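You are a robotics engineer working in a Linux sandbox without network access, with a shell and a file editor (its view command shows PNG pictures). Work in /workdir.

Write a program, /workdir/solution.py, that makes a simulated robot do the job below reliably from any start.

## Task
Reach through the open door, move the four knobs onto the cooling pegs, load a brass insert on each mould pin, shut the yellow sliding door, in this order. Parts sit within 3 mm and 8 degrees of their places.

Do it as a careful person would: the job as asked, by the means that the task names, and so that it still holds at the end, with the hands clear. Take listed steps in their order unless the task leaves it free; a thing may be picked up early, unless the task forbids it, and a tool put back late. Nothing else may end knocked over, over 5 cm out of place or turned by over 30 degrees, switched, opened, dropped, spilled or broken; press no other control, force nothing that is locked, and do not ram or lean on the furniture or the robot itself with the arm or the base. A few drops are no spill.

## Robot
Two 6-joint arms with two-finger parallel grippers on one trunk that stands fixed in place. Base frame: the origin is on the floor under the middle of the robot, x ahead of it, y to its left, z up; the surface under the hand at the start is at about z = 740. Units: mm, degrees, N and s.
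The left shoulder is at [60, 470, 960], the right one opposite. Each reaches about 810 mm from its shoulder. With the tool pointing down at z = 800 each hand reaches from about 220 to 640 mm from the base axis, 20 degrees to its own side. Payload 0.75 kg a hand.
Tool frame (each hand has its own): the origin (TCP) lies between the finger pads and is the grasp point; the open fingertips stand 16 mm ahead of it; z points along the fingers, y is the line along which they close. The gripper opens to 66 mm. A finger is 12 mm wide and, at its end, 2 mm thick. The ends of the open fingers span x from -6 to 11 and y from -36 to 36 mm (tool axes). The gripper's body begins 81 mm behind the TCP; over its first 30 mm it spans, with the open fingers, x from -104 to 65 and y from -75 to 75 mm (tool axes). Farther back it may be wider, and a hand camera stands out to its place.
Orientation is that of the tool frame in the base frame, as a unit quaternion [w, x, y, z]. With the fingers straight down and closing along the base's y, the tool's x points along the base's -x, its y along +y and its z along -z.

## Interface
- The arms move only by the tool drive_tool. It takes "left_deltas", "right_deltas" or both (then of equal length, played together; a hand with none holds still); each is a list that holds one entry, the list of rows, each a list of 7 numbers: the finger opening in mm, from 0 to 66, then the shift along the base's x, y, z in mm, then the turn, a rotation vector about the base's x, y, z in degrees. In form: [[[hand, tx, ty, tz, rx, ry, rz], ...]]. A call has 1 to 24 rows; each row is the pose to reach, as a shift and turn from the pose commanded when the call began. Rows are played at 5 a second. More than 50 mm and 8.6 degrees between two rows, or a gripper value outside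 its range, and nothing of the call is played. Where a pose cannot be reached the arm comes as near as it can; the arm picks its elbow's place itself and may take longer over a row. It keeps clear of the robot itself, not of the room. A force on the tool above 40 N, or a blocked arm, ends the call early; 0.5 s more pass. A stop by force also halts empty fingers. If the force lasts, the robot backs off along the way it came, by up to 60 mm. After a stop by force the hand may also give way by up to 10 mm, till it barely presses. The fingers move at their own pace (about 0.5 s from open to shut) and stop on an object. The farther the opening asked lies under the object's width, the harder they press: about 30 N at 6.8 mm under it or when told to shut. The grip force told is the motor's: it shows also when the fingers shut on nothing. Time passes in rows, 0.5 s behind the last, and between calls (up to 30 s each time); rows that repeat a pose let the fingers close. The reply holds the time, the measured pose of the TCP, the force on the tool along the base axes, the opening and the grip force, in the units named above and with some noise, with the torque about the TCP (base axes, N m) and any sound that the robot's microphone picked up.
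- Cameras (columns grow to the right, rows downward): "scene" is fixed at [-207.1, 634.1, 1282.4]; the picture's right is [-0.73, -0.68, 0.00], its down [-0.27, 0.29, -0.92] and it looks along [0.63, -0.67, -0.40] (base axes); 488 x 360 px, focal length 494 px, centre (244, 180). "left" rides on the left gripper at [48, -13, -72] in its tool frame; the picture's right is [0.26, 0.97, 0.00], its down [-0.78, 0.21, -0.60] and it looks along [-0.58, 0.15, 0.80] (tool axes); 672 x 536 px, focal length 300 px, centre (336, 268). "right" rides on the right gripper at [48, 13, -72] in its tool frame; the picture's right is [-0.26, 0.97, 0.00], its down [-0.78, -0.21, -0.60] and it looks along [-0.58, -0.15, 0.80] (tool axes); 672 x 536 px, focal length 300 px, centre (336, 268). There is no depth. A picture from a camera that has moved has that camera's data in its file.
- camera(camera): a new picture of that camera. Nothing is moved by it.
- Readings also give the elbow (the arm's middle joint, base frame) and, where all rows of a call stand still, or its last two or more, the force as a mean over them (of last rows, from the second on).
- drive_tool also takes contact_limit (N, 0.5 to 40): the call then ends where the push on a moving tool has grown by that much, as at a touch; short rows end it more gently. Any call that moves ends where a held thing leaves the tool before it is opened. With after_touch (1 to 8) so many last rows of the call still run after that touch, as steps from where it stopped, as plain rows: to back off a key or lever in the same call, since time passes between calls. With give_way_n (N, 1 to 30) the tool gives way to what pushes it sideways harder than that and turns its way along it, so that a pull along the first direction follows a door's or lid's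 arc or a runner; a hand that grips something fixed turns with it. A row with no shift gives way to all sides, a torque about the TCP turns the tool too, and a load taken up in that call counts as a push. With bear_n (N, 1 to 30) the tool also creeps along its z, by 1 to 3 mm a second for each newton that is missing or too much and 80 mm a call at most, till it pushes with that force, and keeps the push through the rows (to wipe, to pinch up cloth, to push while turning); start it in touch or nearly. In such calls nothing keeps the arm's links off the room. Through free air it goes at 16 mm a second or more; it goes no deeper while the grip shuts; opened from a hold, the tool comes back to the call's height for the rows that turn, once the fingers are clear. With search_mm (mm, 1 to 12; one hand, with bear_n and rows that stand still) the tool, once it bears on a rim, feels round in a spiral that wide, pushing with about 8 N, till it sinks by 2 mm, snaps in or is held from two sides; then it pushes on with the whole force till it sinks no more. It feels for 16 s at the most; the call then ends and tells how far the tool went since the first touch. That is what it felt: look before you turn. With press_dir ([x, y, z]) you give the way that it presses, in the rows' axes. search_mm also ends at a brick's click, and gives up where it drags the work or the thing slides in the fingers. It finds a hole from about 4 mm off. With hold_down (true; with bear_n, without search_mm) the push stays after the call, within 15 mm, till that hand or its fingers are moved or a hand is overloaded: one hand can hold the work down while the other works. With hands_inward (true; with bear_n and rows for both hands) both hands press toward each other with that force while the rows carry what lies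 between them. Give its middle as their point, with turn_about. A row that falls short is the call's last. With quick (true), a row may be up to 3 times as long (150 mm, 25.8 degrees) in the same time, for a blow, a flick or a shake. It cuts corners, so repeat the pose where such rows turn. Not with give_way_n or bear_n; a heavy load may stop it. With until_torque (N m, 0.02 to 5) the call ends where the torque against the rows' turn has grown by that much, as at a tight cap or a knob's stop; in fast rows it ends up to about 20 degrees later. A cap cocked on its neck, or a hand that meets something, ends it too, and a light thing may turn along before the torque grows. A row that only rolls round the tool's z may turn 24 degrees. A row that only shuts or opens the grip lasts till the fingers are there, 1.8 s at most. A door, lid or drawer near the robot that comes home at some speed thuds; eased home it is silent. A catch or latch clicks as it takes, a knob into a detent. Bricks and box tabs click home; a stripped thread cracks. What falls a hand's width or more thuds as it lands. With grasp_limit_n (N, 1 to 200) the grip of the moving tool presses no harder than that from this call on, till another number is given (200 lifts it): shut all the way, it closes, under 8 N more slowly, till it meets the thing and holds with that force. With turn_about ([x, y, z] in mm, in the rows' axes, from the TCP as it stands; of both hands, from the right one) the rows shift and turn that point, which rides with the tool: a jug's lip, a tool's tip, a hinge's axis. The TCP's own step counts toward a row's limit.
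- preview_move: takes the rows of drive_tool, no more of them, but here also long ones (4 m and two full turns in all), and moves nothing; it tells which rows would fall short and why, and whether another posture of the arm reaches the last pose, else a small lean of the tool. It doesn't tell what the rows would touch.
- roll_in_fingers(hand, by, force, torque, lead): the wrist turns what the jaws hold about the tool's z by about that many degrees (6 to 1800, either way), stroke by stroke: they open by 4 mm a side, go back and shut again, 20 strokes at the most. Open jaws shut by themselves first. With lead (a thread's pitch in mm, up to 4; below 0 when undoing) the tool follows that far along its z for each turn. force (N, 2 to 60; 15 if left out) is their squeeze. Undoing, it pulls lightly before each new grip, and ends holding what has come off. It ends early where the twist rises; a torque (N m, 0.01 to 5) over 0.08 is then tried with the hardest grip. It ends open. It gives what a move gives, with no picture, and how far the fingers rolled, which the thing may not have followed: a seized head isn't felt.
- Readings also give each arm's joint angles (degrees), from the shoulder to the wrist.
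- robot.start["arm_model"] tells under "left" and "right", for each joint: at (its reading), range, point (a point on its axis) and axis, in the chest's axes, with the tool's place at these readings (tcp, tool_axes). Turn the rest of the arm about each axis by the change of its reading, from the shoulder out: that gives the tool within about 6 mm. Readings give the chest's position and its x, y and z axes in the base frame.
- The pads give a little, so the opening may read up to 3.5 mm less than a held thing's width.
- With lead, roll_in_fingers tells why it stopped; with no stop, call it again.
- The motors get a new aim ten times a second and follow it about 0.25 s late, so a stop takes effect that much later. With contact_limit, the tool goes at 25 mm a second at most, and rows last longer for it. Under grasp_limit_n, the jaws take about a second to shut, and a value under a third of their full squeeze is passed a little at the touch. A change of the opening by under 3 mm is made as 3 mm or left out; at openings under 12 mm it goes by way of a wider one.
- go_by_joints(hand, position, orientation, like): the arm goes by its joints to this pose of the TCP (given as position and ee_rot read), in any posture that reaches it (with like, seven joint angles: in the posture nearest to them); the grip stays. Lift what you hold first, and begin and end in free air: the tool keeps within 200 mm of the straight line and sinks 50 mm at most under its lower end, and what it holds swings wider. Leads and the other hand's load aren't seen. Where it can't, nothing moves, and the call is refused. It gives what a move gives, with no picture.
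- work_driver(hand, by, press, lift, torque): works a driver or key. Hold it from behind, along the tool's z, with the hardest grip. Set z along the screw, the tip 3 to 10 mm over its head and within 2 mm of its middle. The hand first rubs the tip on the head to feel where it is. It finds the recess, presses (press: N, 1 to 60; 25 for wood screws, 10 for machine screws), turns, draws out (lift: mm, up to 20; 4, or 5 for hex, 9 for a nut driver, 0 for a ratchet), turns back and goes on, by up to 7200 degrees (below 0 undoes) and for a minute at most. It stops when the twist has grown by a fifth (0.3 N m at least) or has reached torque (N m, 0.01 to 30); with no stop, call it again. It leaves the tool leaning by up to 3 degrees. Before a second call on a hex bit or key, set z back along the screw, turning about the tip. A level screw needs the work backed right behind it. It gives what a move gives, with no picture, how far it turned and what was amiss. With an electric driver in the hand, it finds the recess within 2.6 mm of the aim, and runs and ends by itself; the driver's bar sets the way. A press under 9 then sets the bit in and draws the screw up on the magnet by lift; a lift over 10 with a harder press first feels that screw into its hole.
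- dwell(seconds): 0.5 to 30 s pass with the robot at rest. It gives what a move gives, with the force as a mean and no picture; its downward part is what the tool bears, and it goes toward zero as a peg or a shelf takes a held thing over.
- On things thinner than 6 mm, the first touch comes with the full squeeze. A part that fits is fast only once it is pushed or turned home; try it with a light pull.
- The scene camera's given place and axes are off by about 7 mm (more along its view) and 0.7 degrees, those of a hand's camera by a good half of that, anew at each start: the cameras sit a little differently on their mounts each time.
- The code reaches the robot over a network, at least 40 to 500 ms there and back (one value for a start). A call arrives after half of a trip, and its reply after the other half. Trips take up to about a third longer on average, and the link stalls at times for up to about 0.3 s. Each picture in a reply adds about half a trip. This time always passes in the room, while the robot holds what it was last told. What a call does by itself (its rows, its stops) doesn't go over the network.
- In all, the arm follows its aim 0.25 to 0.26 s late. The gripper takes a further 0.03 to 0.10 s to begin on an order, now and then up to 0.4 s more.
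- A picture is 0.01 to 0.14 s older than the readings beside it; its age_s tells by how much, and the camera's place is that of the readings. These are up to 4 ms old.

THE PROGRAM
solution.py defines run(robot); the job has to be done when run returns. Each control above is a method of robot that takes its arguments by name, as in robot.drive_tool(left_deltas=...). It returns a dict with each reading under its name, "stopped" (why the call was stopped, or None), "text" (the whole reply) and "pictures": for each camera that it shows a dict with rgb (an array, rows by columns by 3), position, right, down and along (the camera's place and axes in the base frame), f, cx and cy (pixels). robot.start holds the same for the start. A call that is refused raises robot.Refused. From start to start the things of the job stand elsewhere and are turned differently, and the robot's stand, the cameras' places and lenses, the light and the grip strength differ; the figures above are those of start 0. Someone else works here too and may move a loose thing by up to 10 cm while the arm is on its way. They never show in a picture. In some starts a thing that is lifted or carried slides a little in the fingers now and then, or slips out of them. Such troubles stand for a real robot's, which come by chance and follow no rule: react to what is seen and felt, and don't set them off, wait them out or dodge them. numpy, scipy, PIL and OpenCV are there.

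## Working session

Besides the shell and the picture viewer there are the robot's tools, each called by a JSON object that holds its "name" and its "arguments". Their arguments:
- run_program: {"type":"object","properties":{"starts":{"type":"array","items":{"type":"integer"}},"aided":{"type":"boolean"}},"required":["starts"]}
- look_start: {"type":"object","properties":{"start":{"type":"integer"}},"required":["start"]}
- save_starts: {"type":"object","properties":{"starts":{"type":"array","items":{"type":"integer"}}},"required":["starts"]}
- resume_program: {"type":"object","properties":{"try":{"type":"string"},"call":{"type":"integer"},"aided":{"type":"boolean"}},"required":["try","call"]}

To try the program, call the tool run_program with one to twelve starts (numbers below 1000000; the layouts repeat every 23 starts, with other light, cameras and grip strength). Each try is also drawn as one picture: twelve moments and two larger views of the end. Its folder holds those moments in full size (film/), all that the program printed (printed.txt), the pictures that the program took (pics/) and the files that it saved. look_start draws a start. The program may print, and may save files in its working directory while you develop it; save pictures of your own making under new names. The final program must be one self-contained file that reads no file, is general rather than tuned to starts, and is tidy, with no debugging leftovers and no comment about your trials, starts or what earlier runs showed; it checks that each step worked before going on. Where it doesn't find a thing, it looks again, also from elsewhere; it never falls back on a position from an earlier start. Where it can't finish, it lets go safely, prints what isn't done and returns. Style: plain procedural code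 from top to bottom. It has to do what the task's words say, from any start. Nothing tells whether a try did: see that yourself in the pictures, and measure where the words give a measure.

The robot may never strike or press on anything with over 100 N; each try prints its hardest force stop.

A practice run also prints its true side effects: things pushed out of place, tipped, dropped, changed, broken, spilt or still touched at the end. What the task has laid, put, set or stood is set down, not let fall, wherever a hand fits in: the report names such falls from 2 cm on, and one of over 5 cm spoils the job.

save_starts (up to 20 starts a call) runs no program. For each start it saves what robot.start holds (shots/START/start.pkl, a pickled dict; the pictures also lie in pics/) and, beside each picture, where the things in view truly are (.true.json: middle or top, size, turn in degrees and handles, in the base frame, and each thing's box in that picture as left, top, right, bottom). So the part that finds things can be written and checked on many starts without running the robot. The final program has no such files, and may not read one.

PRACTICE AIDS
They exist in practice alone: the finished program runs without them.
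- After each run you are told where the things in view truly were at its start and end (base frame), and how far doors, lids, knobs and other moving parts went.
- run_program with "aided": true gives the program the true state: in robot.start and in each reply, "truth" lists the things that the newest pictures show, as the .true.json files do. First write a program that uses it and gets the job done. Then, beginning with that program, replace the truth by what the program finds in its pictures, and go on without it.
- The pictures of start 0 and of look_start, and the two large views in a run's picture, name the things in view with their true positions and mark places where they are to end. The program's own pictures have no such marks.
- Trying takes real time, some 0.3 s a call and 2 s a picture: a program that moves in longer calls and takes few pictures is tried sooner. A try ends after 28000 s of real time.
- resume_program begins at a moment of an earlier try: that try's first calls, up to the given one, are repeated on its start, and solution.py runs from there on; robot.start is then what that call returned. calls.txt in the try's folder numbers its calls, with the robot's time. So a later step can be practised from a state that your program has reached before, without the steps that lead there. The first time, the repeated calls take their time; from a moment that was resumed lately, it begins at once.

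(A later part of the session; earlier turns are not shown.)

{"name": "run_program", "arguments": {"starts": [0,3], "aided": true}}

```text
start 0: the program ran to its end; ended at 1101 s after 528 calls; force stops 1, the hardest at 40 N; side effects: none; picture: runs/015_start0/film.png
truly, at the start (base frame, mm): fluted knob middle [456.0, 11.0, 849.0], turned -88.0 degrees; brass insert middle [387.0, 54.0, 763.0], turned 32.0 degrees; fluted knob middle [433.0, -54.0, 849.0], turned -90.0 degrees; brass insert middle [278.0, 313.0, 749.0], turned 17.0 degrees; fluted knob middle [517.0, 33.0, 849.0], turned -90.0 degrees; brass insert middle [363.0, 145.0, 747.0], turned -91.0 degrees; fluted knob middle [517.0, -54.0, 849.0], turned -90.0 degrees; brass insert middle [268.0, -87.0, 761.0], turned -102.0 degrees; yellow sliding door middle [394.0, 373.0, 1003.0], slid to 395.0 (shut 0.0, open 395.0)
truly, at the end (base frame, mm): fluted knob middle [282.0, -95.0, 766.0], turned -138.0 degrees; brass insert middle [517.0, 33.0, 844.0], turned 23.0 degrees; fluted knob middle [282.0, -235.0, 766.0], turned 178.0 degrees; brass insert middle [433.0, 33.0, 844.0], turned 108.0 degrees; fluted knob middle [282.0, -165.0, 766.0], turned -151.0 degrees; brass insert middle [517.0, -53.0, 844.0], turned -5.0 degrees; fluted knob middle [282.0, -305.0, 766.0], turned -77.0 degrees; brass insert middle [433.0, -54.0, 844.0], turned -110.0 degrees; yellow sliding door middle [394.0, -22.0, 1003.0], slid to -0.0 (shut 0.0, open 395.0); leaflet middle [496.0, -494.0, 873.0], turned -96.0 degrees
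truly, parts that move: yellow sliding door slides from 0 (shut) to 395 (open) mm: 395 at the start, -0 to 395 on the way, -0 at the end
.7 14.7] -50.5 0.0 score 0.71 shown 1.00 ERR [-0.1 -0.8  0.3] tilt 0 1
[452] lower [  0.7  -0.1 -28.3] 0 [ 0.3  0.6 -2.4] [-0.5 -1.1  2.6]
[453] lower [ -0.5   0.6 -22.9] 0 [-0.2  0.4 -0.4] [-0.5 -0.7  2.6]
[454] lower [  0.7  -1.3 -15.2] 0 [-0.2  0.1 -0.3] [ 0.5 -0.9  2.2]
[455] lower [ -0.9  -0.9 -13.6] 0 [-0.7 -0.1 -0.7] [-2.9  4.5  3.7]
[456] lower [ -1.3  -0.  -11.8] 0 [-1.3 -1.  -0.3] [-1.9  3.7  3.7]
[457] lower [ -1.4   0.5 -10.3] 0 [-2.8 -1.3 -1.1] [ 4.5 -3.6  2.6]
[458] lower [-1.5  0.3 -7. ] 0 [-2.6 -2.2  0. ] [ 1.1 -0.2  2.8]
[459] lower [-1.7  0.5 -3.8] 0 [-2.7 -2.3 -0. ] [-0.9  3.6  1.4]
[460] lower [-1.7  0.6 -0.2] 0 [-2.6 -2.1  0.1] [-0.7  2.8  2.4]
[464] view 102 left 90/133 79/83 0/0 0/0 0/0 K4 I4
[466] view 103 left 179/263 202/211 0/0 0/0 0/0 K4 I4
[468] view 104 left 214/303 274/286 14/14 0/0 0/0 K4 I4
[473] view 105 right 148/214 227/252 61/62 0/0 0/0 K4 I4
[475] view 106 right 241/363 129/153 41/41 17/17 120/143 K4 I4
[477] view 107 right 145/181 171/188 67/67 0/0 0/0 K4 I4
[477] door left [ 0.8 -0.4 -0.5] 419.3 394.3
[481] view 108 left 171/184 225/264 0/0 0/0 87/91 K4 I4
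[486] handle gap 15.9
[487] slide 100.0 99.2 294.9 [-3.7  6.3  3.9] 15.9
[489] slide 100.0 101.7 193.2 [-3.2  6.7  3.5] 15.9
[491] slide 100.0 99.7 93.5 [-2.   8.6  4.2] 15.9
[493] slide 68.5 68.7 24.8 [-3.2  9.   4.8] 15.9
[495] slide 5.0 5.2 19.6 [-2.7  8.2  4.8] 15.9
[496] slide 5.0 5.3 14.4 [-2.8 10.3  6.2] 15.9
[497] slide 5.0 4.7 9.7 [-3.9 10.3  4.9] 15.9
[498] slide 5.0 4.9 4.8 [-1.8  9.   5.5] 15.9
[499]    heard: click
[499] slide 5.0 4.4 0.4 [-4.7  8.6  7.4] 15.9
[500] slide 5.0 0.3 0.1 [-13.8  33.   10.8] 15.9
[501]    stopped in row 4 (left hand): the force on the tool passed its limit at 40 N (the readings are from after the stop); the commanded pose is now the measured one
Setback: the left arm was stopped: stopped in row 4 (left hand): the force on the tool passed its limit at 40 N (the readings are from after the stop); the commanded pose is now the measured one.
[506] door right [ 0.6  0.1 -0.8] 25.1 0.1
[512] view 109 right 46/47 0/0 0/0 0/0 85/88 K4 I4
[517] handle gap 15.9
[518] slide 5.0 1.5 -2.3 [ 5.4  9.7 -0.6] 15.9
[519] slide 5.0 0.3 -2.6 [ 9.7 16.5 -0.3] 15.9
[520] slide 5.0 -0.0 -2.6 [15.7 21.  -4.8] 15.9
[521] slide 5.0 0.3 -2.9 [16.8 22.7 -6.9] 15.9
[526] view 110 right 68/71 0/0 19/19 0/0 94/96 K4 I4
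[526] door seen {'machine': (68, 71), 'mould': (0, 0), 'cooling': (19, 19), 'rack': (0, 0), 'door': (94, 96)} -0.7
Done.
real 433 cpu 82

start 3: the program ran to its end; ended at 531 s after 324 calls; force stops 0; side effects: none; picture: runs/015_start3/film.png
truly, at the start (base frame, mm): fluted knob middle [446.0, -89.0, 849.0], turned -95.0 degrees; brass insert middle [374.0, 75.0, 749.0], turned 127.0 degrees; fluted knob middle [433.0, -154.0, 849.0], turned -90.0 degrees; brass insert middle [276.0, -130.0, 749.0], turned -120.0 degrees; fluted knob middle [517.0, -67.0, 849.0], turned -90.0 degrees; brass insert middle [326.0, 4.0, 749.0], turned -116.0 degrees; fluted knob middle [517.0, -154.0, 849.0], turned -90.0 degrees; brass insert middle [327.0, 87.0, 749.0], turned 121.0 degrees; yellow sliding door middle [394.0, 273.0, 1003.0], slid to 395.0 (shut 0.0, open 395.0); leaflet middle [494.0, -571.0, 873.0], turned -83.0 degrees
truly, at the end (base frame, mm): fluted knob middle [282.0, -195.0, 766.0], turned -114.0 degrees; brass insert middle [433.0, -66.0, 844.0], turned 85.0 degrees; fluted knob middle [282.0, -265.0, 766.0], turned -90.0 degrees; brass insert middle [433.0, -154.0, 844.0], turned -159.0 degrees; fluted knob middle [282.0, -405.0, 766.0], turned -170.0 degrees; brass insert middle [517.0, -154.0, 844.0], turned -130.0 degrees; fluted knob middle [282.0, -335.0, 766.0], turned -179.0 degrees; brass insert middle [517.0, -66.0, 844.0], turned 31.0 degrees; yellow sliding door middle [394.0, -122.0, 1003.0], slid to -0.0 (shut 0.0, open 395.0); leaflet middle [494.0, -571.0, 873.0], turned -83.0 degrees
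truly, parts that move: yellow sliding door slides from 0 (shut) to 395 (open) mm: 395 at the start, -0 to 395 on the way, -0 at the end
ew 49 left 83/128 4/5 0/0 0/0 59/61 K4 I4
[256] at grip [-0.3 -0.  -0.7]
[257] view 50 left 95/127 0/0 0/0 0/7 24/24 K4 I4
[259] gap 14.0 [ 2.7 -0.1 14. ]
[261] view 51 left 33/73 16/24 0/0 0/0 57/57 K4 I4 held [ 2.3  0.4 13.8] -40.4 0.0 score 0.67 shown 1.00 ERR [1.1 0.4 0.5] tilt 1 0
[261] put ('mould', (-42.2, 43.6, 835.0)) 0.0 [ 0.6 -0.3 -0.8]
[264] view 52 left 164/173 204/230 0/0 0/0 0/0 K4 I4 held [ 1.9  0.5 14.6] -41.7 0.2 score 1.12 shown 1.00 ERR [-1.  -0.7  0.3] tilt 2 1
[266] view 53 left 102/109 191/217 0/0 0/0 0/0 K4 I4 held [ 1.7  0.5 15.1] -42.0 0.3 score 1.17 shown 1.00 ERR [-1.4 -1.   0.3] tilt 0 3
[266] lower [ -1.9  -0.3 -25.3] 0 [-0.1  0.2 -1.5] [ 0.  -2.1  2. ]
[267] lower [ -2.1  -1.  -19.5] 0 [-1.8 -1.8  0.2] [-1.1  1.7  2. ]
[268] lower [  0.2   0.2 -18.6] 0 [-0.1 -0.2 -0.6] [ 0.7 -1.9  2.2]
[269] lower [  0.4   0.4 -14.2] 0 [-0.1 -1.   0.4] [-3.2  7.4  0.5]
[270] lower [ -0.9   2.3 -14.4] 1 [0. 0. 0.] [-0.8  0.6  2.2]
[271] lower [ -0.6   0.6 -11.8] 0 [0. 0. 0.] [ 0.7 -1.7  1.3]
[272] lower [ -0.5   0.2 -10. ] 0 [-0.1  0.2 -1.9] [ 1.1 -3.2  2.9]
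[273] lower [-0.9  0.3 -5.5] 0 [0. 0. 0.] [-3.1  6.4  0.8]
[274] lower [-1.1  0.6 -2.2] 0 [ 0.2 -0.2  0.2] [-1.6  3.7  1.6]
[275] lower [-1.4  1.  -1.6] 1 [ 0.  -0.1  0.1] [-4.5  8.6  0.7]
[276] lower [-1.4  1.  -1.5] 2 [ 0.  -0.1 -2. ] [-3.   4.4  2.9]
[280] view 54 left 151/182 200/224 0/0 0/0 0/0 K4 I4
[286] view 55 right 179/256 223/238 0/0 0/0 37/37 K4 I4
[288] view 56 right 219/316 257/286 0/0 7/7 58/59 K4 I4
[291] view 57 right 155/219 226/254 68/68 1/6 0/0 K4 I4
[293] view 58 right 56/64 20/21 82/82 0/0 0/0 K4 I4
[293] door right [ 0.9  0.2 -0.3] 417.7 392.7
[298] view 59 right 49/71 111/123 0/0 0/0 96/96 K4 I4
[303] handle gap 15.8
[304] slide 100.0 101.6 293.2 [ 2.4 10.9  0.4] 15.8
[306] slide 100.0 100.6 192.5 [ 2.9 10.1 -5. ] 15.8
[308] slide 100.0 101.7 90.8 [ 4.6  9.2 -9.6] 15.8
[310] slide 65.8 65.7 25.1 [  7.3   8.6 -11.4] 15.8
[312] slide 5.0 6.5 18.6 [  8.9   9.7 -12.6] 15.8
[313] slide 5.0 6.4 12.3 [  9.2   9.2 -13.5] 15.8
[314] slide 5.0 5.6 6.7 [  8.1   8.1 -13. ] 15.8
[315]    heard: click
[315] slide 5.0 5.2 1.4 [  8.3   8.7 -12.9] 15.8
[316] slide 5.0 0.3 1.2 [ 12.4  14.5 -15.9] 15.8
[317] slide 5.0 0.4 0.7 [ 20.6  20.6 -20.2] 15.8
[318] slide 5.0 0.3 0.4 [ 21.   21.6 -18.2] 15.8
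[323] view 60 right 70/71 0/0 20/21 0/0 92/92 K4 I4
[323] door seen {'machine': (70, 71), 'mould': (0, 0), 'cooling': (20, 21), 'rack': (0, 0), 'door': (92, 92)} -0.8
Done.
real 227 cpu 37
```

View /workdir/runs/015_start0/film.png

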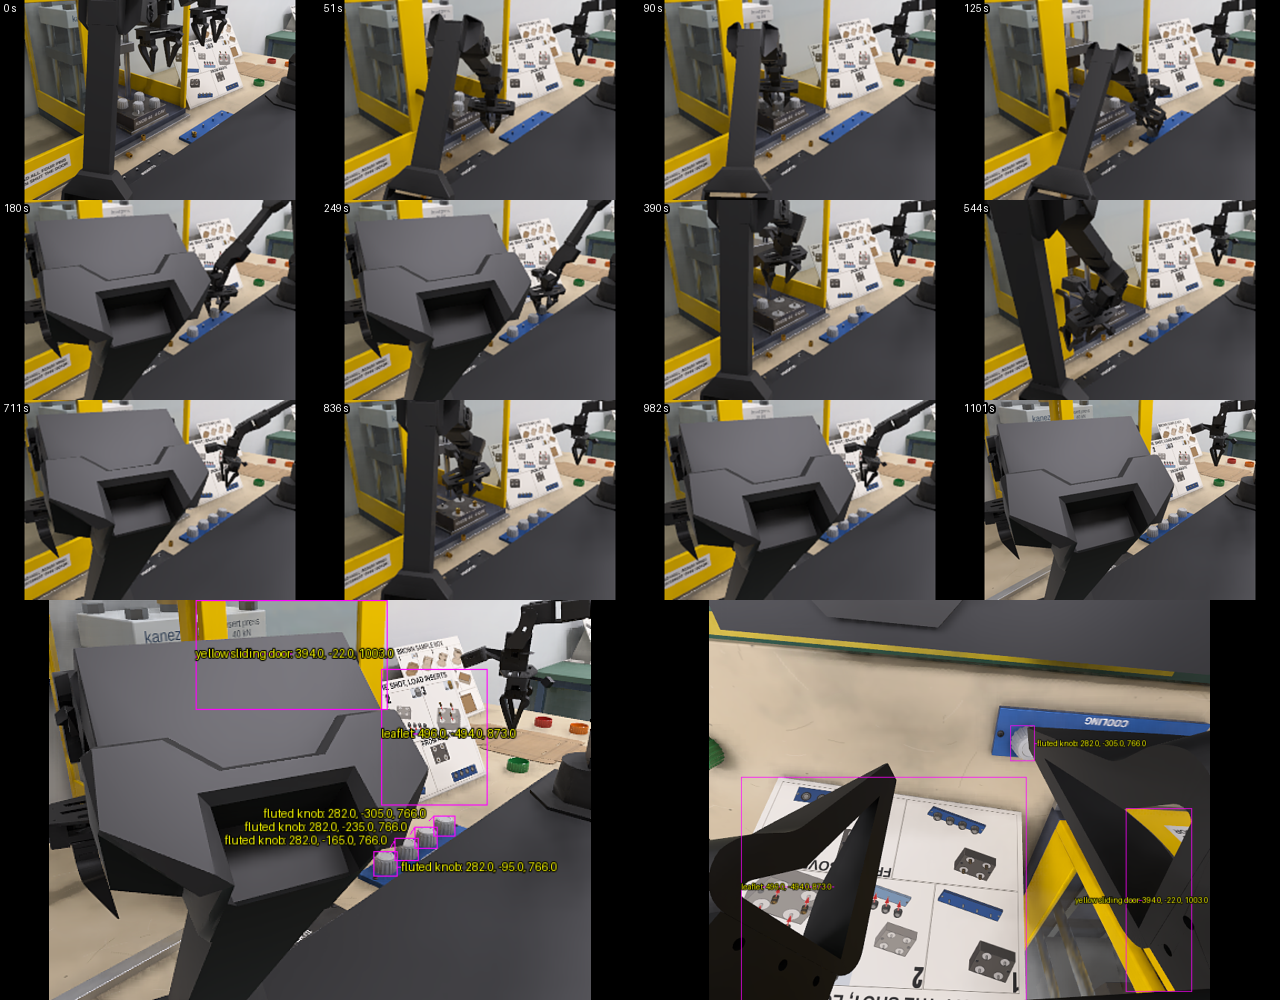

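```bash
cd /workdir; grep -v -E " lower | view .*K4 I4$" runs/015_start0/printed.txt | cut -c1-220 | head -150; echo ======; grep -E "Setback|job|put|heard|stopped" runs/015_start3/printed.txt | cut -c1-220
```

```text
[6] view 0 left 220/357 108/144 60/76 152/152 139/139 K1 I4
[6] view 1 right 225/335 87/132 184/184 95/98 27/27 K2 I4
[6] view 2 left 74/135 143/180 0/0 152/152 194/203 K3 I4
[6] job 0.9 left insert [261.2 -84.5 761. ] [-0.  0.  1.] ('machine', (-170, 10.0, 740.0)) [ 0.1 -0.2 -1. ]
[15] at grip [-0.6  0.6 -0.4]
[18] gap 15.0 [ 5.   0.1 12.3]
[20] view 6 left 37/51 2/2 25/48 0/0 0/0 K4 I4 held [ 4.8  0.5 12.5] -13.5 0.1 score 1.28 shown 1.00 ERR [ 0.3 -2.2 -0.5] tilt 1 1
[20] put ('machine', (-170, 10.0, 740.0)) 0.0 [ 0.1 -0.2 -1. ]
[22] view 7 left 60/85 12/19 30/37 2/2 0/0 K4 I4 held [ 4.7  0.6 12.7] -13.4 0.1 score 1.22 shown 1.00 ERR [ 0.8 -1.5 -0.1] tilt 1 2
[24] view 8 left 34/53 4/13 41/57 5/5 0/0 K4 I4 held [ 4.6  0.6 12.8] -13.3 0.1 score 1.27 shown 1.00 ERR [ 0.4 -1.3 -0.5] tilt 1 1
[32] job 1.3 left knob [450.7  11.2 849. ] [ 0. -0.  1.] ('cooling', (-193.0, -85.0, 752.0)) [ 0.3 -0.3 -0.9]
[42] at grip [-0.6  0.2 -0.8]
[45] gap 39.3 [3.7 0.4 8.8]
[47] view 12 left 115/176 116/125 0/0 0/0 0/0 K4 I4 held [ 3.9  0.6 11.4] -32.7 -0.1 score 1.00 shown 1.00 ERR [ 1.1 -2.9 -2.6] tilt 9 1
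[47] put ('cooling', (-193.0, -85.0, 752.0)) 0.0 [-0.1 -0.5 -0.8]
[51] view 13 left 33/52 0/0 62/80 0/0 0/0 K4 I4 held [3.9 1.  9.3] -24.5 0.1 score 0.61 shown 1.00 ERR [-0.1 -2.1 -0.1] tilt 8 9
[53] view 14 left 15/28 0/0 99/109 0/0 0/0 K4 I4 held [4.  1.1 9.1] -24.2 0.3 score 0.73 shown 1.00 ERR [-0.2 -2.5  0.4] tilt 0 0
[70] job 1.6 right knob [427.5 -55.6 849.1] [-0. -0.  1.] ('cooling', (-193.0, -225.0, 752.0)) [ 0.2  0.2 -1. ]
[81] at grip [-0.2 -0.  -0.2]
[84] gap 39.8 [2.2 0.9 7.9]
[86] view 18 right 115/178 95/112 0/0 1/5 0/0 K4 I4 held [ 3.7 -0.6  7.7] -13.9 -0.0 score 1.09 shown 1.00 ERR [-1.  -0.6  0.9] tilt 1 0
[86] put ('cooling', (-193.0, -225.0, 752.0)) 0.0 [ 0.2 -0.2 -1. ]
[89] view 19 right 13/20 0/0 44/50 0/0 0/0 K4 I4 held [ 3.8 -0.7  7.8] -13.9 -0.0 score 1.23 shown 1.00 ERR [-1.  -2.2 -0.8] tilt 1 1
[91] view 20 right 4/5 0/0 39/39 0/0 0/0 K4 I4 held [ 3.9 -0.5  7.6] -14.0 -0.1 score 1.21 shown 1.00 ERR [-0.7 -1.4  0.4] tilt 1 1
[104] job 3.3 right knob [513.3 -55.7 849. ] [-0.  0.  1.] ('cooling', (-193.0, -295.0, 752.0)) [ 0.3  0.2 -0.9]
[113] at grip [ 0.6 -0.1  0.2]
[116] gap 41.4 [1.3 0.2 7.7]
[118] view 24 right 65/73 90/94 0/0 0/0 0/0 K4 I4 held [ 1.8 -0.6  7. ] -19.4 -0.0 score 1.08 shown 1.00 ERR [-0.8 -1.3 -0.1] tilt 1 0
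[118] put ('cooling', (-193.0, -295.0, 752.0)) 0.0 [ 0.3 -0.2 -0.9]
[122] view 25 right 5/10 0/0 27/29 0/0 0/0 K4 I4 held [ 1.5 -0.4  6.7] -19.2 -0.2 score 1.08 shown 1.00 ERR [-0.9 -2.1 -0.4] tilt 1 1
[124] view 26 right 1/1 0/0 14/24 0/0 0/0 K4 I4 held [ 1.9 -0.6  6.8] -19.8 -0.2 score 1.24 shown 1.00 ERR [-0.9 -2.6  0.6] tilt 1 0
[144] view 28 right 114/149 162/174 73/80 0/0 0/0 K3 I4
[146] view 29 right 38/39 15/15 72/98 0/0 0/0 K3 I4
[148] view 30 right 0/0 0/0 13/21 0/0 0/0 K3 I4
[151] view 31 right 185/258 7/7 59/79 0/0 0/0 K3 I4
[153] view 32 right 179/274 143/167 86/89 121/136 129/147 K3 I4
[156] view 33 right 49/125 15/17 33/47 0/0 0/0 K3 I4
[159] view 34 right 200/286 107/129 8/8 34/37 91/119 K3 I4
[161] view 35 right 163/249 203/213 0/0 0/0 37/51 K3 I4
[163] view 36 right 94/127 1/1 0/0 0/0 0/0 K3 I4
[165] view 37 right 73/109 36/38 0/0 93/102 163/194 K3 I4
[167] view 38 right 19/36 0/0 0/0 136/145 95/106 K3 I4
[174] view 39 left 65/126 16/16 0/0 22/51 20/33 K3 I4
[178] view 40 left 19/37 0/0 0/0 41/41 59/62 K3 I4
[181] view 41 left 0/0 0/0 0/0 0/0 60/60 K3 I4
Setback: not all knobs were found.
[183] job 4.2 left knob [516.2  33.  849. ] [-0. -0.  1.] ('cooling', (-193.0, -155.0, 752.0)) [ 0.5 -0.2 -0.9]
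[187] view 42 left 56/64 111/117 0/0 0/0 0/0 K3 I4
[191] at grip [0.2 0.2 0.3]
[192] view 43 left 35/39 81/82 0/0 0/0 0/0 K3 I4
[194] gap 39.8 [1.4 0.6 8.5]
[196] view 44 left 49/54 126/133 0/0 0/0 0/0 K3 I4 held [-0.8  0.1  7.3] -29.6 -0.1 score 0.85 shown 1.00 ERR [-0.8 -1.   0.3] tilt 1 0
[196] put ('cooling', (-193.0, -155.0, 752.0)) 0.0 [ 0.1 -0.5 -0.9]
[199] view 45 left 15/29 0/0 45/45 0/0 0/0 K3 I4 held [-0.8  0.3  7.3] -30.5 -0.1 score 0.86 shown 1.00 ERR [-1.1 -0.9  0.2] tilt 2 2
[201] view 46 left 13/25 0/0 30/42 0/0 0/0 K3 I4 held [-0.8  0.2  7.3] -31.5 -0.1 score 0.80 shown 1.00 ERR [-0.8 -0.8 -0.1] tilt 1 2
[212] view 47 left 16/32 0/0 37/61 0/0 0/0 K3 I4
[217] view 48 right 14/14 0/0 40/64 0/0 0/0 K3 I4
[219] view 49 right 0/0 0/0 14/22 0/0 0/0 K3 I4
[223] view 50 right 19/36 10/10 73/80 129/152 0/13 K3 I4
[225] view 51 right 24/46 11/13 23/48 139/152 93/105 K3 I4
[228] view 52 right 65/129 14/14 34/47 0/0 0/0 K3 I4
[231] view 53 right 198/283 109/129 9/9 26/26 92/120 K3 I4
[233] view 54 right 165/247 225/235 0/0 0/0 35/48 K3 I4
[235] view 55 right 127/165 20/23 0/0 0/0 0/0 K3 I4
[241] view 56 left 171/249 36/38 0/0 112/113 63/63 K3 I4
[243] view 57 left 200/278 190/222 29/47 144/145 19/20 K3 I4
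[246] view 58 left 51/124 13/17 0/0 40/58 21/32 K3 I4
[250] view 59 left 18/38 0/0 0/0 38/38 63/67 K3 I4
[253] view 60 left 0/0 0/0 0/0 0/0 81/81 K3 I4
Setback: not all knobs were found.
[258] job 32.9 right knob [ 289.2 -307.7  772. ] [-0.9  0.5 -0.1] None [ 0.4 -0.2 -0.9]
[264] at grip [ 0.8  0.  -0.9]
[267] gap 40.7 [ 5.5  0.1 12.5]
[269] view 64 right 4/9 0/0 38/40 0/0 0/0 K4 I4 held [ 5.6 -0.4 12.7] 67.7 0.2 score 0.28 shown 1.00 ERR [-6.8  1.7 -4.1] tilt 97 33
[269] put ('machine', (-130.0, 100, 740.0)) 97.4 [ 0.3  0.4 -0.9]
[273] view 65 right 91/108 8/8 0/0 35/56 26/27 K4 I4 held [ 6.  -0.2 13.7] 77.3 0.3 score 0.77 shown 1.00 ERR [-5.1 -6.2 -3.9] tilt 106 34
[275] view 66 right 88/105 1/1 0/0 22/38 21/21 K4 I4 held [ 5.9 -0.1 13.6] 77.2 0.4 score 0.72 shown 1.00 ERR [-5.5 -6.2 -3.1] tilt 98 41
[289] view 67 right 90/110 1/1 0/0 21/33 21/21 K4 I4 held [ 6.2 -0.3 14.1] 77.2 0.4 score 0.66 shown 1.00 ERR [-5.5 -6.4 -3.7] tilt 97 42
[300] job 6.1 right knob [355.   95.2 754. ] [-0. -0.  1.] ('cooling', (-193.0, -295.0, 752.0)) [ 0.3  0.1 -0.9]
[306] at grip [-0.3 -0.9 -0.4]
[309] gap 40.2 [ 2.5 -1.   7.2]
[311] view 71 right 146/174 22/31 0/0 0/0 0/0 K4 I4 held [ 3.3 -0.4  6.1] -21.0 0.1 score 1.24 shown 1.00 ERR [-0.8 -1.5  1.1] tilt 2 1
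[311] put ('cooling', (-193.0, -295.0, 752.0)) 0.0 [ 0.4 -0.1 -0.9]
[316] view 72 right 2/2 0/0 28/28 0/0 0/0 K4 I4 held [ 3.3 -0.4  6.1] -22.1 0.0 score 1.24 shown 1.00 ERR [-1.  -0.7  0. ] tilt 1 1
[318] view 73 right 0/0 0/0 26/26 0/0 0/0 K4 I4 held [ 3.3 -0.4  5.8] -20.4 -0.2 score 1.22 shown 1.00 ERR [-1.2 -1.7  0.9] tilt 2 2
[338] job 0.3 right insert [304.    1.1 749. ] [-0.  0.  1.] ('mould', (-42.2, -43.6, 835.0)) [ 0.1  0.2 -1. ]
[345] at grip [-0.5  0.5 -0.6]
[348] gap 14.0 [ 2.6  1.7 12.6]
[350] view 80 right 78/107 4/4 8/8 14/14 0/6 K4 I4 held [ 2.1 -0.5 13.3] -12.7 0.2 score 1.24 shown 1.00 ERR [ 0.4 -1.2 -0.4] tilt 1 1
[350] put ('mould', (-42.2, -43.6, 835.0)) 0.0 [ 0.1  0.2 -1. ]
[353] view 81 right 102/180 162/181 0/0 0/14 48/75 K4 I4 held [ 1.9 -0.6 13.6] -12.8 0.5 score 1.32 shown 1.00 ERR [ 0.1 -0.3 -0.9] tilt 0 2
[355] view 82 right 88/153 124/142 0/0 0/11 42/67 K4 I4 held [ 1.8 -0.6 13.7] -12.6 0.7 score 1.33 shown 1.00 ERR [ 0.5 -0.1 -1.4] tilt 0 2
[369] job 2.1 left insert [276.6 314.7 749. ] [-0. -0.  1.] ('mould', (-42.2, 43.6, 835.0)) [-0.2 -0.2 -1. ]
[378] at grip [ 0.5 -0.3 -1.2]
[381] gap 14.0 [ 5.7  0.  12.5]
[383] view 86 left 0/0 0/0 0/0 18/19 0/0 K4 I4 held [ 5.1  0.4 12.4] -13.9 -0.3 score 1.14 shown 1.00 ERR [-3.  -1.6 -1.7] tilt 2 0
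[383] put ('mould', (-42.2, 43.6, 835.0)) 0.0 [ 0.2 -0.2 -1. ]
[388] view 87 left 87/179 145/156 16/18 0/0 0/0 K4 I4 held [ 5.   0.5 12.9] -14.3 -0.7 score 1.21 shown 1.00 ERR [ 0.7 -1.5 -1.2] tilt 2 2
[390] view 88 left 79/165 147/156 18/18 0/0 0/0 K4 I4 held [ 4.9  0.5 13.1] -14.2 -1.0 score 1.19 shown 1.00 ERR [ 0.7 -0.8 -1.4] tilt 0 1
[400] job 2.6 left insert [386.8  53.  763. ] [-0. -0.  1.] ('mould', (42.2, 43.6, 835.0)) [ 0.4 -0.1 -0.9]
[407] at grip [ 0.  -0.8 -1.4]
[410] gap 15.0 [ 3.6 -0.3 14.7]
[412] view 92 left 52/100 53/76 0/0 0/0 1/1 K4 I4 held [ 2.8  0.4 15.3] -24.1 0.1 score 1.35 shown 1.00 ERR [ 0.8 -0.3 -0.8] tilt 1 0
[412] put ('mould', (42.2, 43.6, 835.0)) 0.0 [ 0.4 -0.1 -0.9]
[416] view 93 left 61/69 143/147 0/0 0/0 0/0 K4 I4 held [ 2.7  0.5 15.5] -24.2 0.1 score 1.42 shown 1.00 ERR [ 0.3 -0.1 -0.5] tilt 1 1
[418] view 94 left 55/60 134/143 0/0 0/0 0/0 K4 I4 held [ 2.6  0.5 15.7] -24.2 -0.0 score 1.36 shown 1.00 ERR [ 0.5 -1.  -1.5] tilt 0 1
[429] job 11.5 left insert [357.6 151.2 747.8] [1.  0.1 0. ] ('mould', (42.2, -43.6, 835.0)) [ 0.6  0.1 -0.8]
Setback: the insert lies otherwise than it seemed.
[435] job 10.8 left insert [361.7 145.9 747.8] [1. 0. 0.] ('mould', (42.2, -43.6, 835.0)) [ 0.6  0.  -0.8]
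[441] at grip [-0.5 -0.2  0.3]
[444] gap 14.0 [ 5.2 -0.7 12.8]
[446] view 99 left 30/64 14/14 0/0 22/30 22/22 K4 I4 held [ 4.   0.5 14.8] -51.4 0.1 score 0.81 shown 1.00 ERR [-0.4 -0.9 -1.7] tilt 91 90
[446] put ('mould', (42.2, -43.6, 835.0)) 0.0 [ 0.7 -0.4 -0.6]
[450] view 100 left 98/115 82/87 0/0 0/0 0/0 K4 I4 held [ 4.1  0.7 14.7] -50.6 0.1 score 0.74 shown 1.00 ERR [-0.3 -0.5 -0.4] tilt 1 0
[452] view 101 left 95/113 81/88 0/0 0/0 0/0 K4 I4 held [ 4.1  0.7 14.7] -50.5 0.0 score 0.71 shown 1.00 ERR [-0.1 -0.8  0.3] tilt 0 1
[477] door left [ 0.8 -0.4 -0.5] 419.3 394.3
[486] handle gap 15.9
[487] slide 100.0 99.2 294.9 [-3.7  6.3  3.9] 15.9
[489] slide 100.0 101.7 193.2 [-3.2  6.7  3.5] 15.9
[491] slide 100.0 99.7 93.5 [-2.   8.6  4.2] 15.9
[493] slide 68.5 68.7 24.8 [-3.2  9.   4.8] 15.9
[495] slide 5.0 5.2 19.6 [-2.7  8.2  4.8] 15.9
[496] slide 5.0 5.3 14.4 [-2.8 10.3  6.2] 15.9
[497] slide 5.0 4.7 9.7 [-3.9 10.3  4.9] 15.9
[498] slide 5.0 4.9 4.8 [-1.8  9.   5.5] 15.9
[499]    heard: click
[499] slide 5.0 4.4 0.4 [-4.7  8.6  7.4] 15.9
[500] slide 5.0 0.3 0.1 [-13.8  33.   10.8] 15.9
[501]    stopped in row 4 (left hand): the force on the tool passed its limit at 40 N (the readings are from after the stop); the commanded pose is now the measured one
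Setback: the left arm was stopped: stopped in row 4 (left hand): the force on the tool passed its limit at 40 N (the readings are from after the stop); the commanded pose is now the measured one.
[506] door right [ 0.6  0.1 -0.8] 25.1 0.1
[517] handle gap 15.9
[518] slide 5.0 1.5 -2.3 [ 5.4  9.7 -0.6] 15.9
[519] slide 5.0 0.3 -2.6 [ 9.7 16.5 -0.3] 15.9
[520] slide 5.0 -0.0 -2.6 [15.7 21.  -4.8] 15.9
[521] slide 5.0 0.3 -2.9 [16.8 22.7 -6.9] 15.9
[526] door seen {'machine': (68, 71), 'mould': (0, 0), 'cooling': (19, 19), 'rack': (0, 0), 'door': (94, 96)} -0.7
Done.
real 433 cpu 82
======
[10] job 0.8 right knob [ 429.7 -156.7  849. ] [ 0. -0.  1.] ('cooling', (-193.0, -155.0, 752.0)) [ 0.  0. -1.]
[22] put ('cooling', (-193.0, -155.0, 752.0)) 0.0 [-0. -0. -1.]
[40] job 1.2 right knob [442.7 -90.7 849. ] [ 0. -0.  1.] ('cooling', (-193.0, -85.0, 752.0)) [ 0.   0.1 -1. ]
[52] put ('cooling', (-193.0, -85.0, 752.0)) 0.0 [ 0.  0. -1.]
[70] job 1.8 right knob [ 511.6 -157.8  849. ] [0. 0. 1.] ('cooling', (-193.0, -225.0, 752.0)) [ 0.2  0.1 -1. ]
[87] put ('cooling', (-193.0, -225.0, 752.0)) 0.0 [ 0.1 -0.2 -1. ]
[107] job 4.2 right knob [512.5 -70.3 849.1] [-0. -0.  1.] ('cooling', (-193.0, -295.0, 752.0)) [ 0.3  0.3 -0.9]
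[125] put ('cooling', (-193.0, -295.0, 752.0)) 0.0 [ 0.3 -0.3 -0.9]
[147] job 0.2 right insert [ 270.7 -130.4  749. ] [ 0. -0.  1.] ('mould', (-42.2, -43.6, 835.0)) [ 0.   0.1 -1. ]
[160] put ('mould', (-42.2, -43.6, 835.0)) 0.0 [ 0.  0. -1.]
[185] job 0.3 right insert [323.    2.5 749. ] [-0. -0.  1.] ('mould', (42.2, -43.6, 835.0)) [ 0.2  0.2 -1. ]
[198] put ('mould', (42.2, -43.6, 835.0)) 0.0 [ 0.2  0.1 -1. ]
[213] job 5.1 right insert [324.8  86.  749. ] [-0. -0.  1.] ('mould', (42.2, 43.6, 835.0)) [-0.1  0.6 -0.8]
[228] put ('mould', (42.2, 43.6, 835.0)) 0.0 [ 0.7  0.1 -0.7]
[245] job 17.6 left insert [371.2  73.3 749. ] [-0.  0.  1.] ('mould', (-42.2, 43.6, 835.0)) [ 0.6  0.1 -0.8]
[261] put ('mould', (-42.2, 43.6, 835.0)) 0.0 [ 0.6 -0.3 -0.8]
[315]    heard: click
```

```bash
cd /workdir; awk -F'[][]' '$2>=118 && $2<=146' runs/015_start0/printed.txt | cut -c1-200; awk -F'[][]' '$2>=273 && $2<=300' runs/015_start0/printed.txt | cut -c1-200;  awk -F'[][]' '$2>=316 && $2<=332' runs/015_start0/printed.txt | cut -c1-200; cat dev/sv.py; cd dev; python3 sv.py 015_start0 25 26 27 30 63 64
```

```text
[118] view 24 right 65/73 90/94 0/0 0/0 0/0 K4 I4 held [ 1.8 -0.6  7. ] -19.4 -0.0 score 1.08 shown 1.00 ERR [-0.8 -1.3 -0.1] tilt 1 0
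[118] put ('cooling', (-193.0, -295.0, 752.0)) 0.0 [ 0.3 -0.2 -0.9]
[122] view 25 right 5/10 0/0 27/29 0/0 0/0 K4 I4 held [ 1.5 -0.4  6.7] -19.2 -0.2 score 1.08 shown 1.00 ERR [-0.9 -2.1 -0.4] tilt 1 1
[124] view 26 right 1/1 0/0 14/24 0/0 0/0 K4 I4 held [ 1.9 -0.6  6.8] -19.8 -0.2 score 1.24 shown 1.00 ERR [-0.9 -2.6  0.6] tilt 1 0
[124] lower [  2.6   0.  -24.6] 0 [ 0.1 -0.1  0. ] [1.1 0.6 2.1]
[125] lower [  1.8   0.2 -18.2] 0 [ 0.9 -1.2  0. ] [-3.1 -2.8  1.2]
[126] lower [ -0.9  -1.1 -16.3] 0 [ 0.1  0.3 -0. ] [-2.2 -3.  -0.1]
[127] lower [ -0.6  -0.9 -16.3] 0 [-0.4 -0.4  0.4] [ 1.5  2.1 -1.8]
[128] lower [ -2.7  -1.4 -14.8] 0 [-0.5  0.3 -0.2] [-5.2 -1.9 14.8]
[129] lower [  0.1  -0.9 -15.2] 0 [-0.3  0.  -0.1] [ 3.1  3.1 -0.9]
[130] lower [ -0.3  -0.7 -14.9] 1 [-1.1 -0.9 -3.2] [-7.3 -3.8 20.1]
[131] lower [ -0.9  -1.  -14.3] 2 [ 0.4  0.7 -0.2] [-9.2 -6.  30.1]
[132] lower [ -1.   -1.2 -14.5] 0 [ 0.  -0.3  1.9] [-0.9  3.6 10.4]
[133] lower [ -0.6  -0.8 -14.7] 0 [-0.4 -0.9  3.7] [4.3 3.5 0.7]
[134] lower [ -1.   -0.6 -13.2] 0 [ 0.7  1.5 -0.3] [-9.3 -5.3 32.4]
[135] lower [ -2.4  -0.5 -11.6] 0 [ 0.3  4.4 -0.7] [-9.7 -7.1 37.4]
[136] lower [-2.8 -0.7 -8.2] 0 [-1.3  4.3 -0.6] [-2.9 -5.9 27.6]
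[137] lower [-4.8 -0.4 -3.2] 0 [-3.   5.  -0.8] [-0.9 -5.5 23.2]
[138] lower [-6.9 -0.6 -0.6] 0 [-4.2  6.  -0.6] [ 1.1 -6.1 23.4]
[142] view 27 right 0/0 0/0 23/26 0/0 0/0 K4 I4
[144] view 28 right 114/149 162/174 73/80 0/0 0/0 K3 I4
[146] view 29 right 38/39 15/15 72/98 0/0 0/0 K3 I4
[273] view 65 right 91/108 8/8 0/0 35/56 26/27 K4 I4 held [ 6.  -0.2 13.7] 77.3 0.3 score 0.77 shown 1.00 ERR [-5.1 -6.2 -3.9] tilt 106 34
[275] view 66 right 88/105 1/1 0/0 22/38 21/21 K4 I4 held [ 5.9 -0.1 13.6] 77.2 0.4 score 0.72 shown 1.00 ERR [-5.5 -6.2 -3.1] tilt 98 41
[275] lower [ -0.4   0.8 -11.8] 0 [0.5 0.9 0.6] [-4.1 -9.   1. ]
[276] lower [-0.8 -1.1 -8.9] 0 [0.1 0.3 0.1] [-2.  -3.7  1.4]
[277] lower [-2.  -2.6 -5.5] 0 [ 0.1  0.5 -0.3] [-4.1 -7.7  1.9]
[278] lower [-3.2 -4.3 -2.4] 0 [0.4 1.  0.2] [-4.2 -9.   0.6]
[279] lower [-5.1 -7.  -3.3] 1 [0.5 1.2 0.5] [-4.  -6.7  1.3]
[280] lower [-7.2 -9.2 -4.8] 2 [-0.   1.2  0.4] [-3.7 -4.4  0.3]
[281] lower [ -8.1 -11.1  -2.1] 0 [-0.1  1.3 -0.2] [-4.2 -8.4  2.2]
[282] lower [ -9.3 -15.3  -4. ] 1 [ 0.3  0.8 -0.1] [-4.5 -9.4  1.1]
[283] lower [-10.2 -18.6  -4.7] 2 [0.3 0.8 0.4] [-4.7 -9.   1.5]
[284] lower [-11.9 -20.3  -5.8] 3 [0.3 1.4 0.6] [-3.8 -7.3  1.3]
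[285] lower [-13.3 -23.2  -5.1] 4 [-0.3  0.4 -1.8] [-3.  -7.7  1.6]
[286] lower [-15.3 -27.6  -7.2] 5 [0. 0. 0.] [-5.2 -9.2  2. ]
[289] view 67 right 90/110 1/1 0/0 21/33 21/21 K4 I4 held [ 6.2 -0.3 14.1] 77.2 0.4 score 0.66 shown 1.00 ERR [-5.5 -6.4 -3.7] tilt 97 42
[289] lower [-0.4  2.1 -9.3] 0 [-0.1 -0.  -0. ] [ 1.4  5.8 -3.9]
[290] lower [ 0.2  1.  -9.7] 1 [0.2 0.6 0.2] [-1.4 -2.1  0.9]
[291] lower [ 0.3  0.7 -6.1] 0 [0.4 0.8 0.3] [-4.4 -8.4  1.3]
[292] lower [ 0.1  0.4 -3.6] 0 [0.5 1.  1.2] [-3.3 -6.1  2.4]
[293] lower [-0.4 -0.4 -2.8] 0 [0.9 1.9 2.6] [-0.6 -3.4  2. ]
[294] lower [-1.  -1.4 -1.6] 0 [0.  0.1 0. ] [-4.5 -8.5  4.3]
[295] lower [-1.9 -2.7 -1.7] 1 [0.3 0.8 0.3] [-2.4 -4.4  5.6]
[296] lower [-2.6 -4.  -1.7] 2 [-0.3 -0.6 -2.3] [-2.1 -4.2  5.3]
[300] view 68 right 122/153 7/7 0/0 26/57 30/30 K4 I4
[300] job 6.1 right knob [355.   95.2 754. ] [-0. -0.  1.] ('cooling', (-193.0, -295.0, 752.0)) [ 0.3  0.1 -0.9]
[316] view 72 right 2/2 0/0 28/28 0/0 0/0 K4 I4 held [ 3.3 -0.4  6.1] -22.1 0.0 score 1.24 shown 1.00 ERR [-1.  -0.7  0. ] tilt 1 1
[318] view 73 right 0/0 0/0 26/26 0/0 0/0 K4 I4 held [ 3.3 -0.4  5.8] -20.4 -0.2 score 1.22 shown 1.00 ERR [-1.2 -1.7  0.9] tilt 2 2
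[318] lower [  0.4  -0.  -26.9] 0 [-0. -0. -0.] [0.8 0.6 2.4]
[319] lower [  0.4   0.9 -19.4] 0 [-1.2 -0.5 -0.5] [-2.  -2.   1.1]
[320] lower [ -0.6  -1.3 -17.2] 0 [-1.2 -0.2 -0.4] [-1.4 -3.3  0.6]
[321] lower [  0.4  -0.2 -16.9] 0 [-0.8 -0.4 -0.4] [ 0.7  1.7 -0.4]
[322] lower [ -0.5   0.6 -14.1] 0 [-1.7 -0.7 -0.6] [-2.2 -1.3  0.9]
[323] lower [  0.6   0.4 -11.5] 0 [-0. -0. -0.] [-1.3 -3.3  0.2]
[324] lower [ 0.   0.4 -6.7] 0 [-0.9 -0.2 -0.3] [-3.3 -2.6  1. ]
[325] lower [ 0.2  0.8 -3.9] 0 [-0.8 -0.1 -0.3] [-1.9 -4.3  1.1]
[326] lower [-0.2  1.1 -2.7] 0 [0. 0. 0.] [-6.4 -5.8 14.3]
[327] lower [-0.3  1.  -0.9] 0 [-0.6  0.1 -0.2] [-8.4 -5.9 21.6]
[331] view 74 right 0/0 0/0 27/28 0/0 0/0 K4 I4
# show views of a run with fits:  sv.py RUN v1 v2 ... [-c crop] 
import sys,glob,pickle,numpy as np,cv2
from geo import sheet,draw
np.set_printoptions(precision=1,suppress=True,linewidth=170)
def load(run):
    d=sorted(glob.glob(f'/workdir/runs/{int(run):03d}_*'))[-1]; return pickle.load(open(d+'/dbg.pkl','rb'))
def pic(v,s=1,marks=True,which=None):
    raw=cv2.imdecode(v['jpg'],1)
    im=cv2.resize(np.clip(255*(raw/255)**.8,0,255).astype(np.uint8),None,fx=s,fy=s,interpolation=cv2.INTER_CUBIC)
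    if marks:
        px,ed,fo,no=v['debug']; ok=fo&(abs(((px-ed)*no).sum(1))<1.5)
        for p,o in zip(px*s,ok): cv2.circle(im,(int(p[0]),int(p[1])),1,(0,255,0) if o else (255,0,0),-1)
        for w,k,g,c,a,sc,sh,(px,ed,fo,no) in v['fits']:
            if w=='find' and sc<0.45: continue
            for p,o in zip(px*s,fo): cv2.circle(im,(int(p[0]),int(p[1])),1,(255,0,255) if o else (0,200,255),-1)
    return im
if __name__=='__main__':
    D=load(sys.argv[1]); a=sys.argv[2:]; marks='-n' not in a; a=[x for x in a if x!='-n']
    ids=[int(x) for x in a]
    for i in ids:
        v=D['views'][i]; print(i,'call',v['call'],v['arm'],'gap',v['gap'],'state',v['state'][12*(v['arm']=='right'):][:12],v['state'][24:])
        for w,k,g,c,ax,sc,sh,_ in v['fits']:
            if w!='find' or sc>0.45: print('    ',w,k,g,'->',c,np.round(ax,2).tolist(),'%.2f %.2f'%(sc,sh))
        if v['truth']:
            for t in v['truth']: print('      T',t.get('name'),t.get('centre'),t.get('tilt'),t.get('yaw')) if isinstance(t,dict) else print(t)
    n=len(ids); sheet([pic(D['views'][i],marks=marks) for i in ids],'sv.png',cols=2 if n<=4 else 3,scale=1 if n<=6 else .75)Traceback (most recent call last):
  File "/workdir/dev/sv.py", line 18, in <module>
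    D=load(sys.argv[1]); a=sys.argv[2:]; marks='-n' not in a; a=[x for x in a if x!='-n']
  File "/workdir/dev/sv.py", line 6, in load
    d=sorted(glob.glob(f'/workdir/runs/{int(run):03d}_*'))[-1]; return pickle.load(open(d+'/dbg.pkl','rb'))
                                        ~~~^^^^^
ValueError: invalid literal for int() with base 10: '015_start0'
```

View /workdir/pics/sv.png

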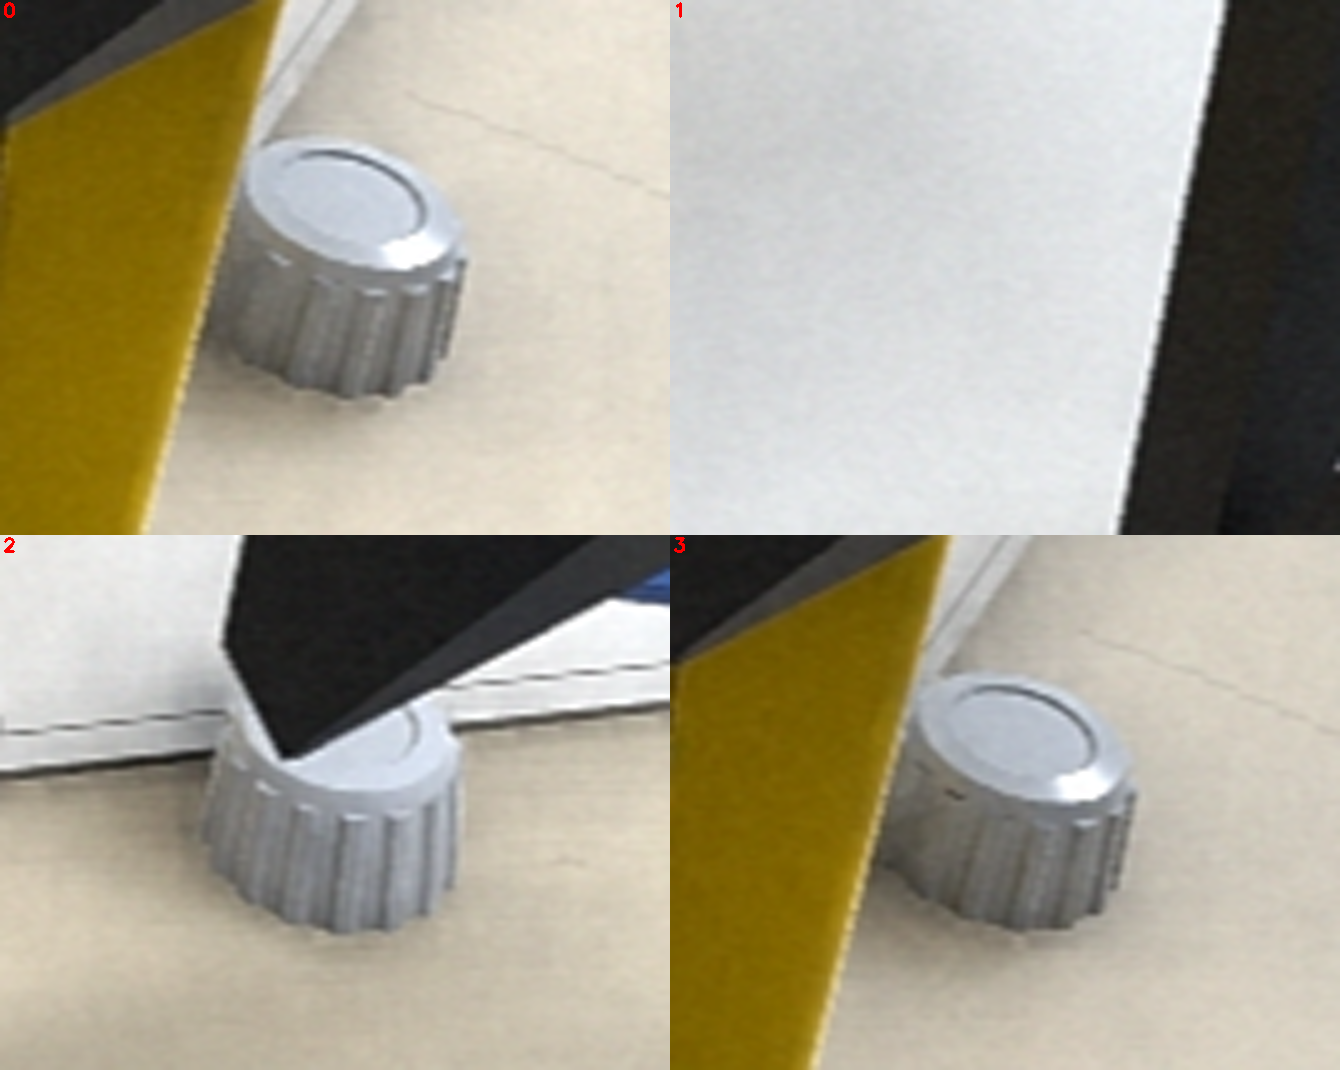

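```bash
cd /workdir/dev; python3 - <<'E'
p=open('sv.py').read()
p=p.replace("d=sorted(glob.glob(f'/workdir/runs/{int(run):03d}_*'))[-1];","r,_,s=str(run).partition(':'); d=sorted(glob.glob(f'/workdir/runs/{int(r):03d}_'+(f'start{s}' if s else '*')))[-1];")
open('sv.py','w').write(p)
E
python3 sv.py 15:0 25 26 27 30 63 64 | grep -v "T brass\|T yellow\|T leaf"
```

```text
25 call 122 right gap 41.4 state [ 0.  -0.6  0.5  0.6  0.7  2.8  1.5  0.8 -6.8  0.3 -0.5  0.2] [472.2 -10.5  -0.1  -0.7  -0.6   0.1  -0.3  -1.2   0.1   0.3  -0.8   0.1  -1.1  -0.9  -0.1]
     held knob [ 278.1 -306.3  813.3] -> [ 278.4 -306.3  813.6] [-0.0, -0.01, 1.0] 1.08 1.00
      T fluted knob [282.0, -95.0, 766.0] 0 -138.0
      T fluted knob [282.0, -235.0, 766.0] 0 178.0
      T fluted knob [517.0, 33.0, 849.0] 0 -90.0
      T fluted knob [282.0, -304.0, 814.0] 1 -149.0
26 call 124 right gap 41.4 state [ 0.  -0.6  0.6  0.7  0.7  2.8  1.5  0.8 -6.9  0.3 -0.5  0.2] [472.3 -10.6  -0.1  -0.8  -0.6   0.1  -0.4  -1.3   0.1   0.3  -0.8   0.1  -1.1  -0.9  -0.1]
     held knob [ 276.8 -306.8  790.8] -> [ 276.3 -306.8  790.6] [0.01, -0.0, 1.0] 1.24 1.00
      T fluted knob [282.0, -95.0, 766.0] 0 -138.0
      T fluted knob [282.0, -235.0, 766.0] 0 178.0
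      T fluted knob [517.0, 33.0, 849.0] 0 -90.0
      T fluted knob [280.0, -304.0, 790.0] 0 -149.0
27 call 142 right gap 54.5 state [ 0.  -0.7  0.6  0.7  0.7  2.7  1.5  0.8 -6.9  0.3 -0.5  0.2] [472.3 -10.6  -0.1  -0.8  -0.7   0.1  -0.4  -1.3   0.1   0.3  -0.8   0.1  -1.1  -0.9  -0.1]
     check knob [ 286.5 -305.3  766.5] -> [ 296.6 -316.2  766. ] [-0.0, -0.0, 1.0] 0.41 0.93
      T fluted knob [282.0, -95.0, 766.0] 0 -138.0
      T fluted knob [282.0, -235.0, 766.0] 0 178.0
      T fluted knob [517.0, 33.0, 849.0] 0 -90.0
      T fluted knob [294.0, -311.0, 776.0] 32 -126.0
30 call 148 right gap 65.5 state [ 0.  -0.4  0.2  0.1  0.8  2.6  1.4  0.8 -6.9  0.3 -0.5  0.2] [472.8 -10.5  -0.   -0.5  -0.5   0.   -0.5  -0.5   0.    0.3  -0.7   0.1  -1.1  -0.9  -0.1]
     find knob [ 608.7 -390.5  754. ] -> [ 610.8 -393.3  760. ] [0.04, -0.99, -0.13] 0.51 1.00
     find knob [ 424.7 -382.5  754. ] -> [ 435.1 -382.4  754. ] [-0.0, 0.0, 1.0] 0.52 1.00
     find knob [ 660.7 -330.5  754. ] -> [ 650.7 -328.4  760. ] [0.46, -0.88, -0.13] 0.54 1.00
     find knob [ 592.7 -382.5  754. ] -> [ 604.6 -391.9  760. ] [-0.38, -0.91, -0.13] 0.64 1.00
     find knob [ 292.7 -314.5  766. ] -> [ 295.3 -307.1  766. ] [0.0, -0.0, 1.0] 0.54 0.55
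      T fluted knob [282.0, -95.0, 766.0] 0 -138.0
      T fluted knob [282.0, -235.0, 766.0] 0 178.0
      T fluted knob [517.0, 33.0, 849.0] 0 -90.0
      T fluted knob [294.0, -311.0, 776.0] 32 -126.0
      T sample cap [335.0, -790.0, 753.0] 0 -90.0
63 call 265 right gap 58.4 state [ 0.1 -0.2 -0.   0.6  0.8  2.4  1.3  0.8 -6.7  0.3 -0.5  0.2] [474.6  -9.4  -0.   -0.6   0.   -0.1  -0.7   0.1   0.1  -0.2   0.5   0.   -1.   -3.1  -0.2]
     check knob [ 287.1 -307.5  772. ] -> [ 287.8 -308.   771.9] [-0.85, 0.51, -0.13] 0.98 1.00
      T fluted knob [282.0, -95.0, 766.0] 0 -138.0
      T fluted knob [282.0, -235.0, 766.0] 0 178.0
      T fluted knob [282.0, -165.0, 766.0] 0 -151.0
      T fluted knob [294.0, -311.0, 776.0] 32 -126.0
64 call 269 right gap 40.7 state [ 0.1 -0.3 -0.1  0.6  0.8  2.3  1.3  0.8 -6.7  0.3 -0.5  0.2] [474.6  -9.4  -0.   -0.6   0.   -0.1  -0.8   0.    0.1  -0.2   0.5   0.   -1.   -3.1  -0.2]
     held knob [ 287.  -305.9  809.1] -> [ 286.8 -306.3  808.9] [-0.89, 0.44, -0.13] 0.28 1.00
      T fluted knob [282.0, -95.0, 766.0] 0 -138.0
      T fluted knob [282.0, -235.0, 766.0] 0 178.0
      T fluted knob [282.0, -165.0, 766.0] 0 -151.0
      T fluted knob [294.0, -309.0, 813.0] 33 -126.0
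```

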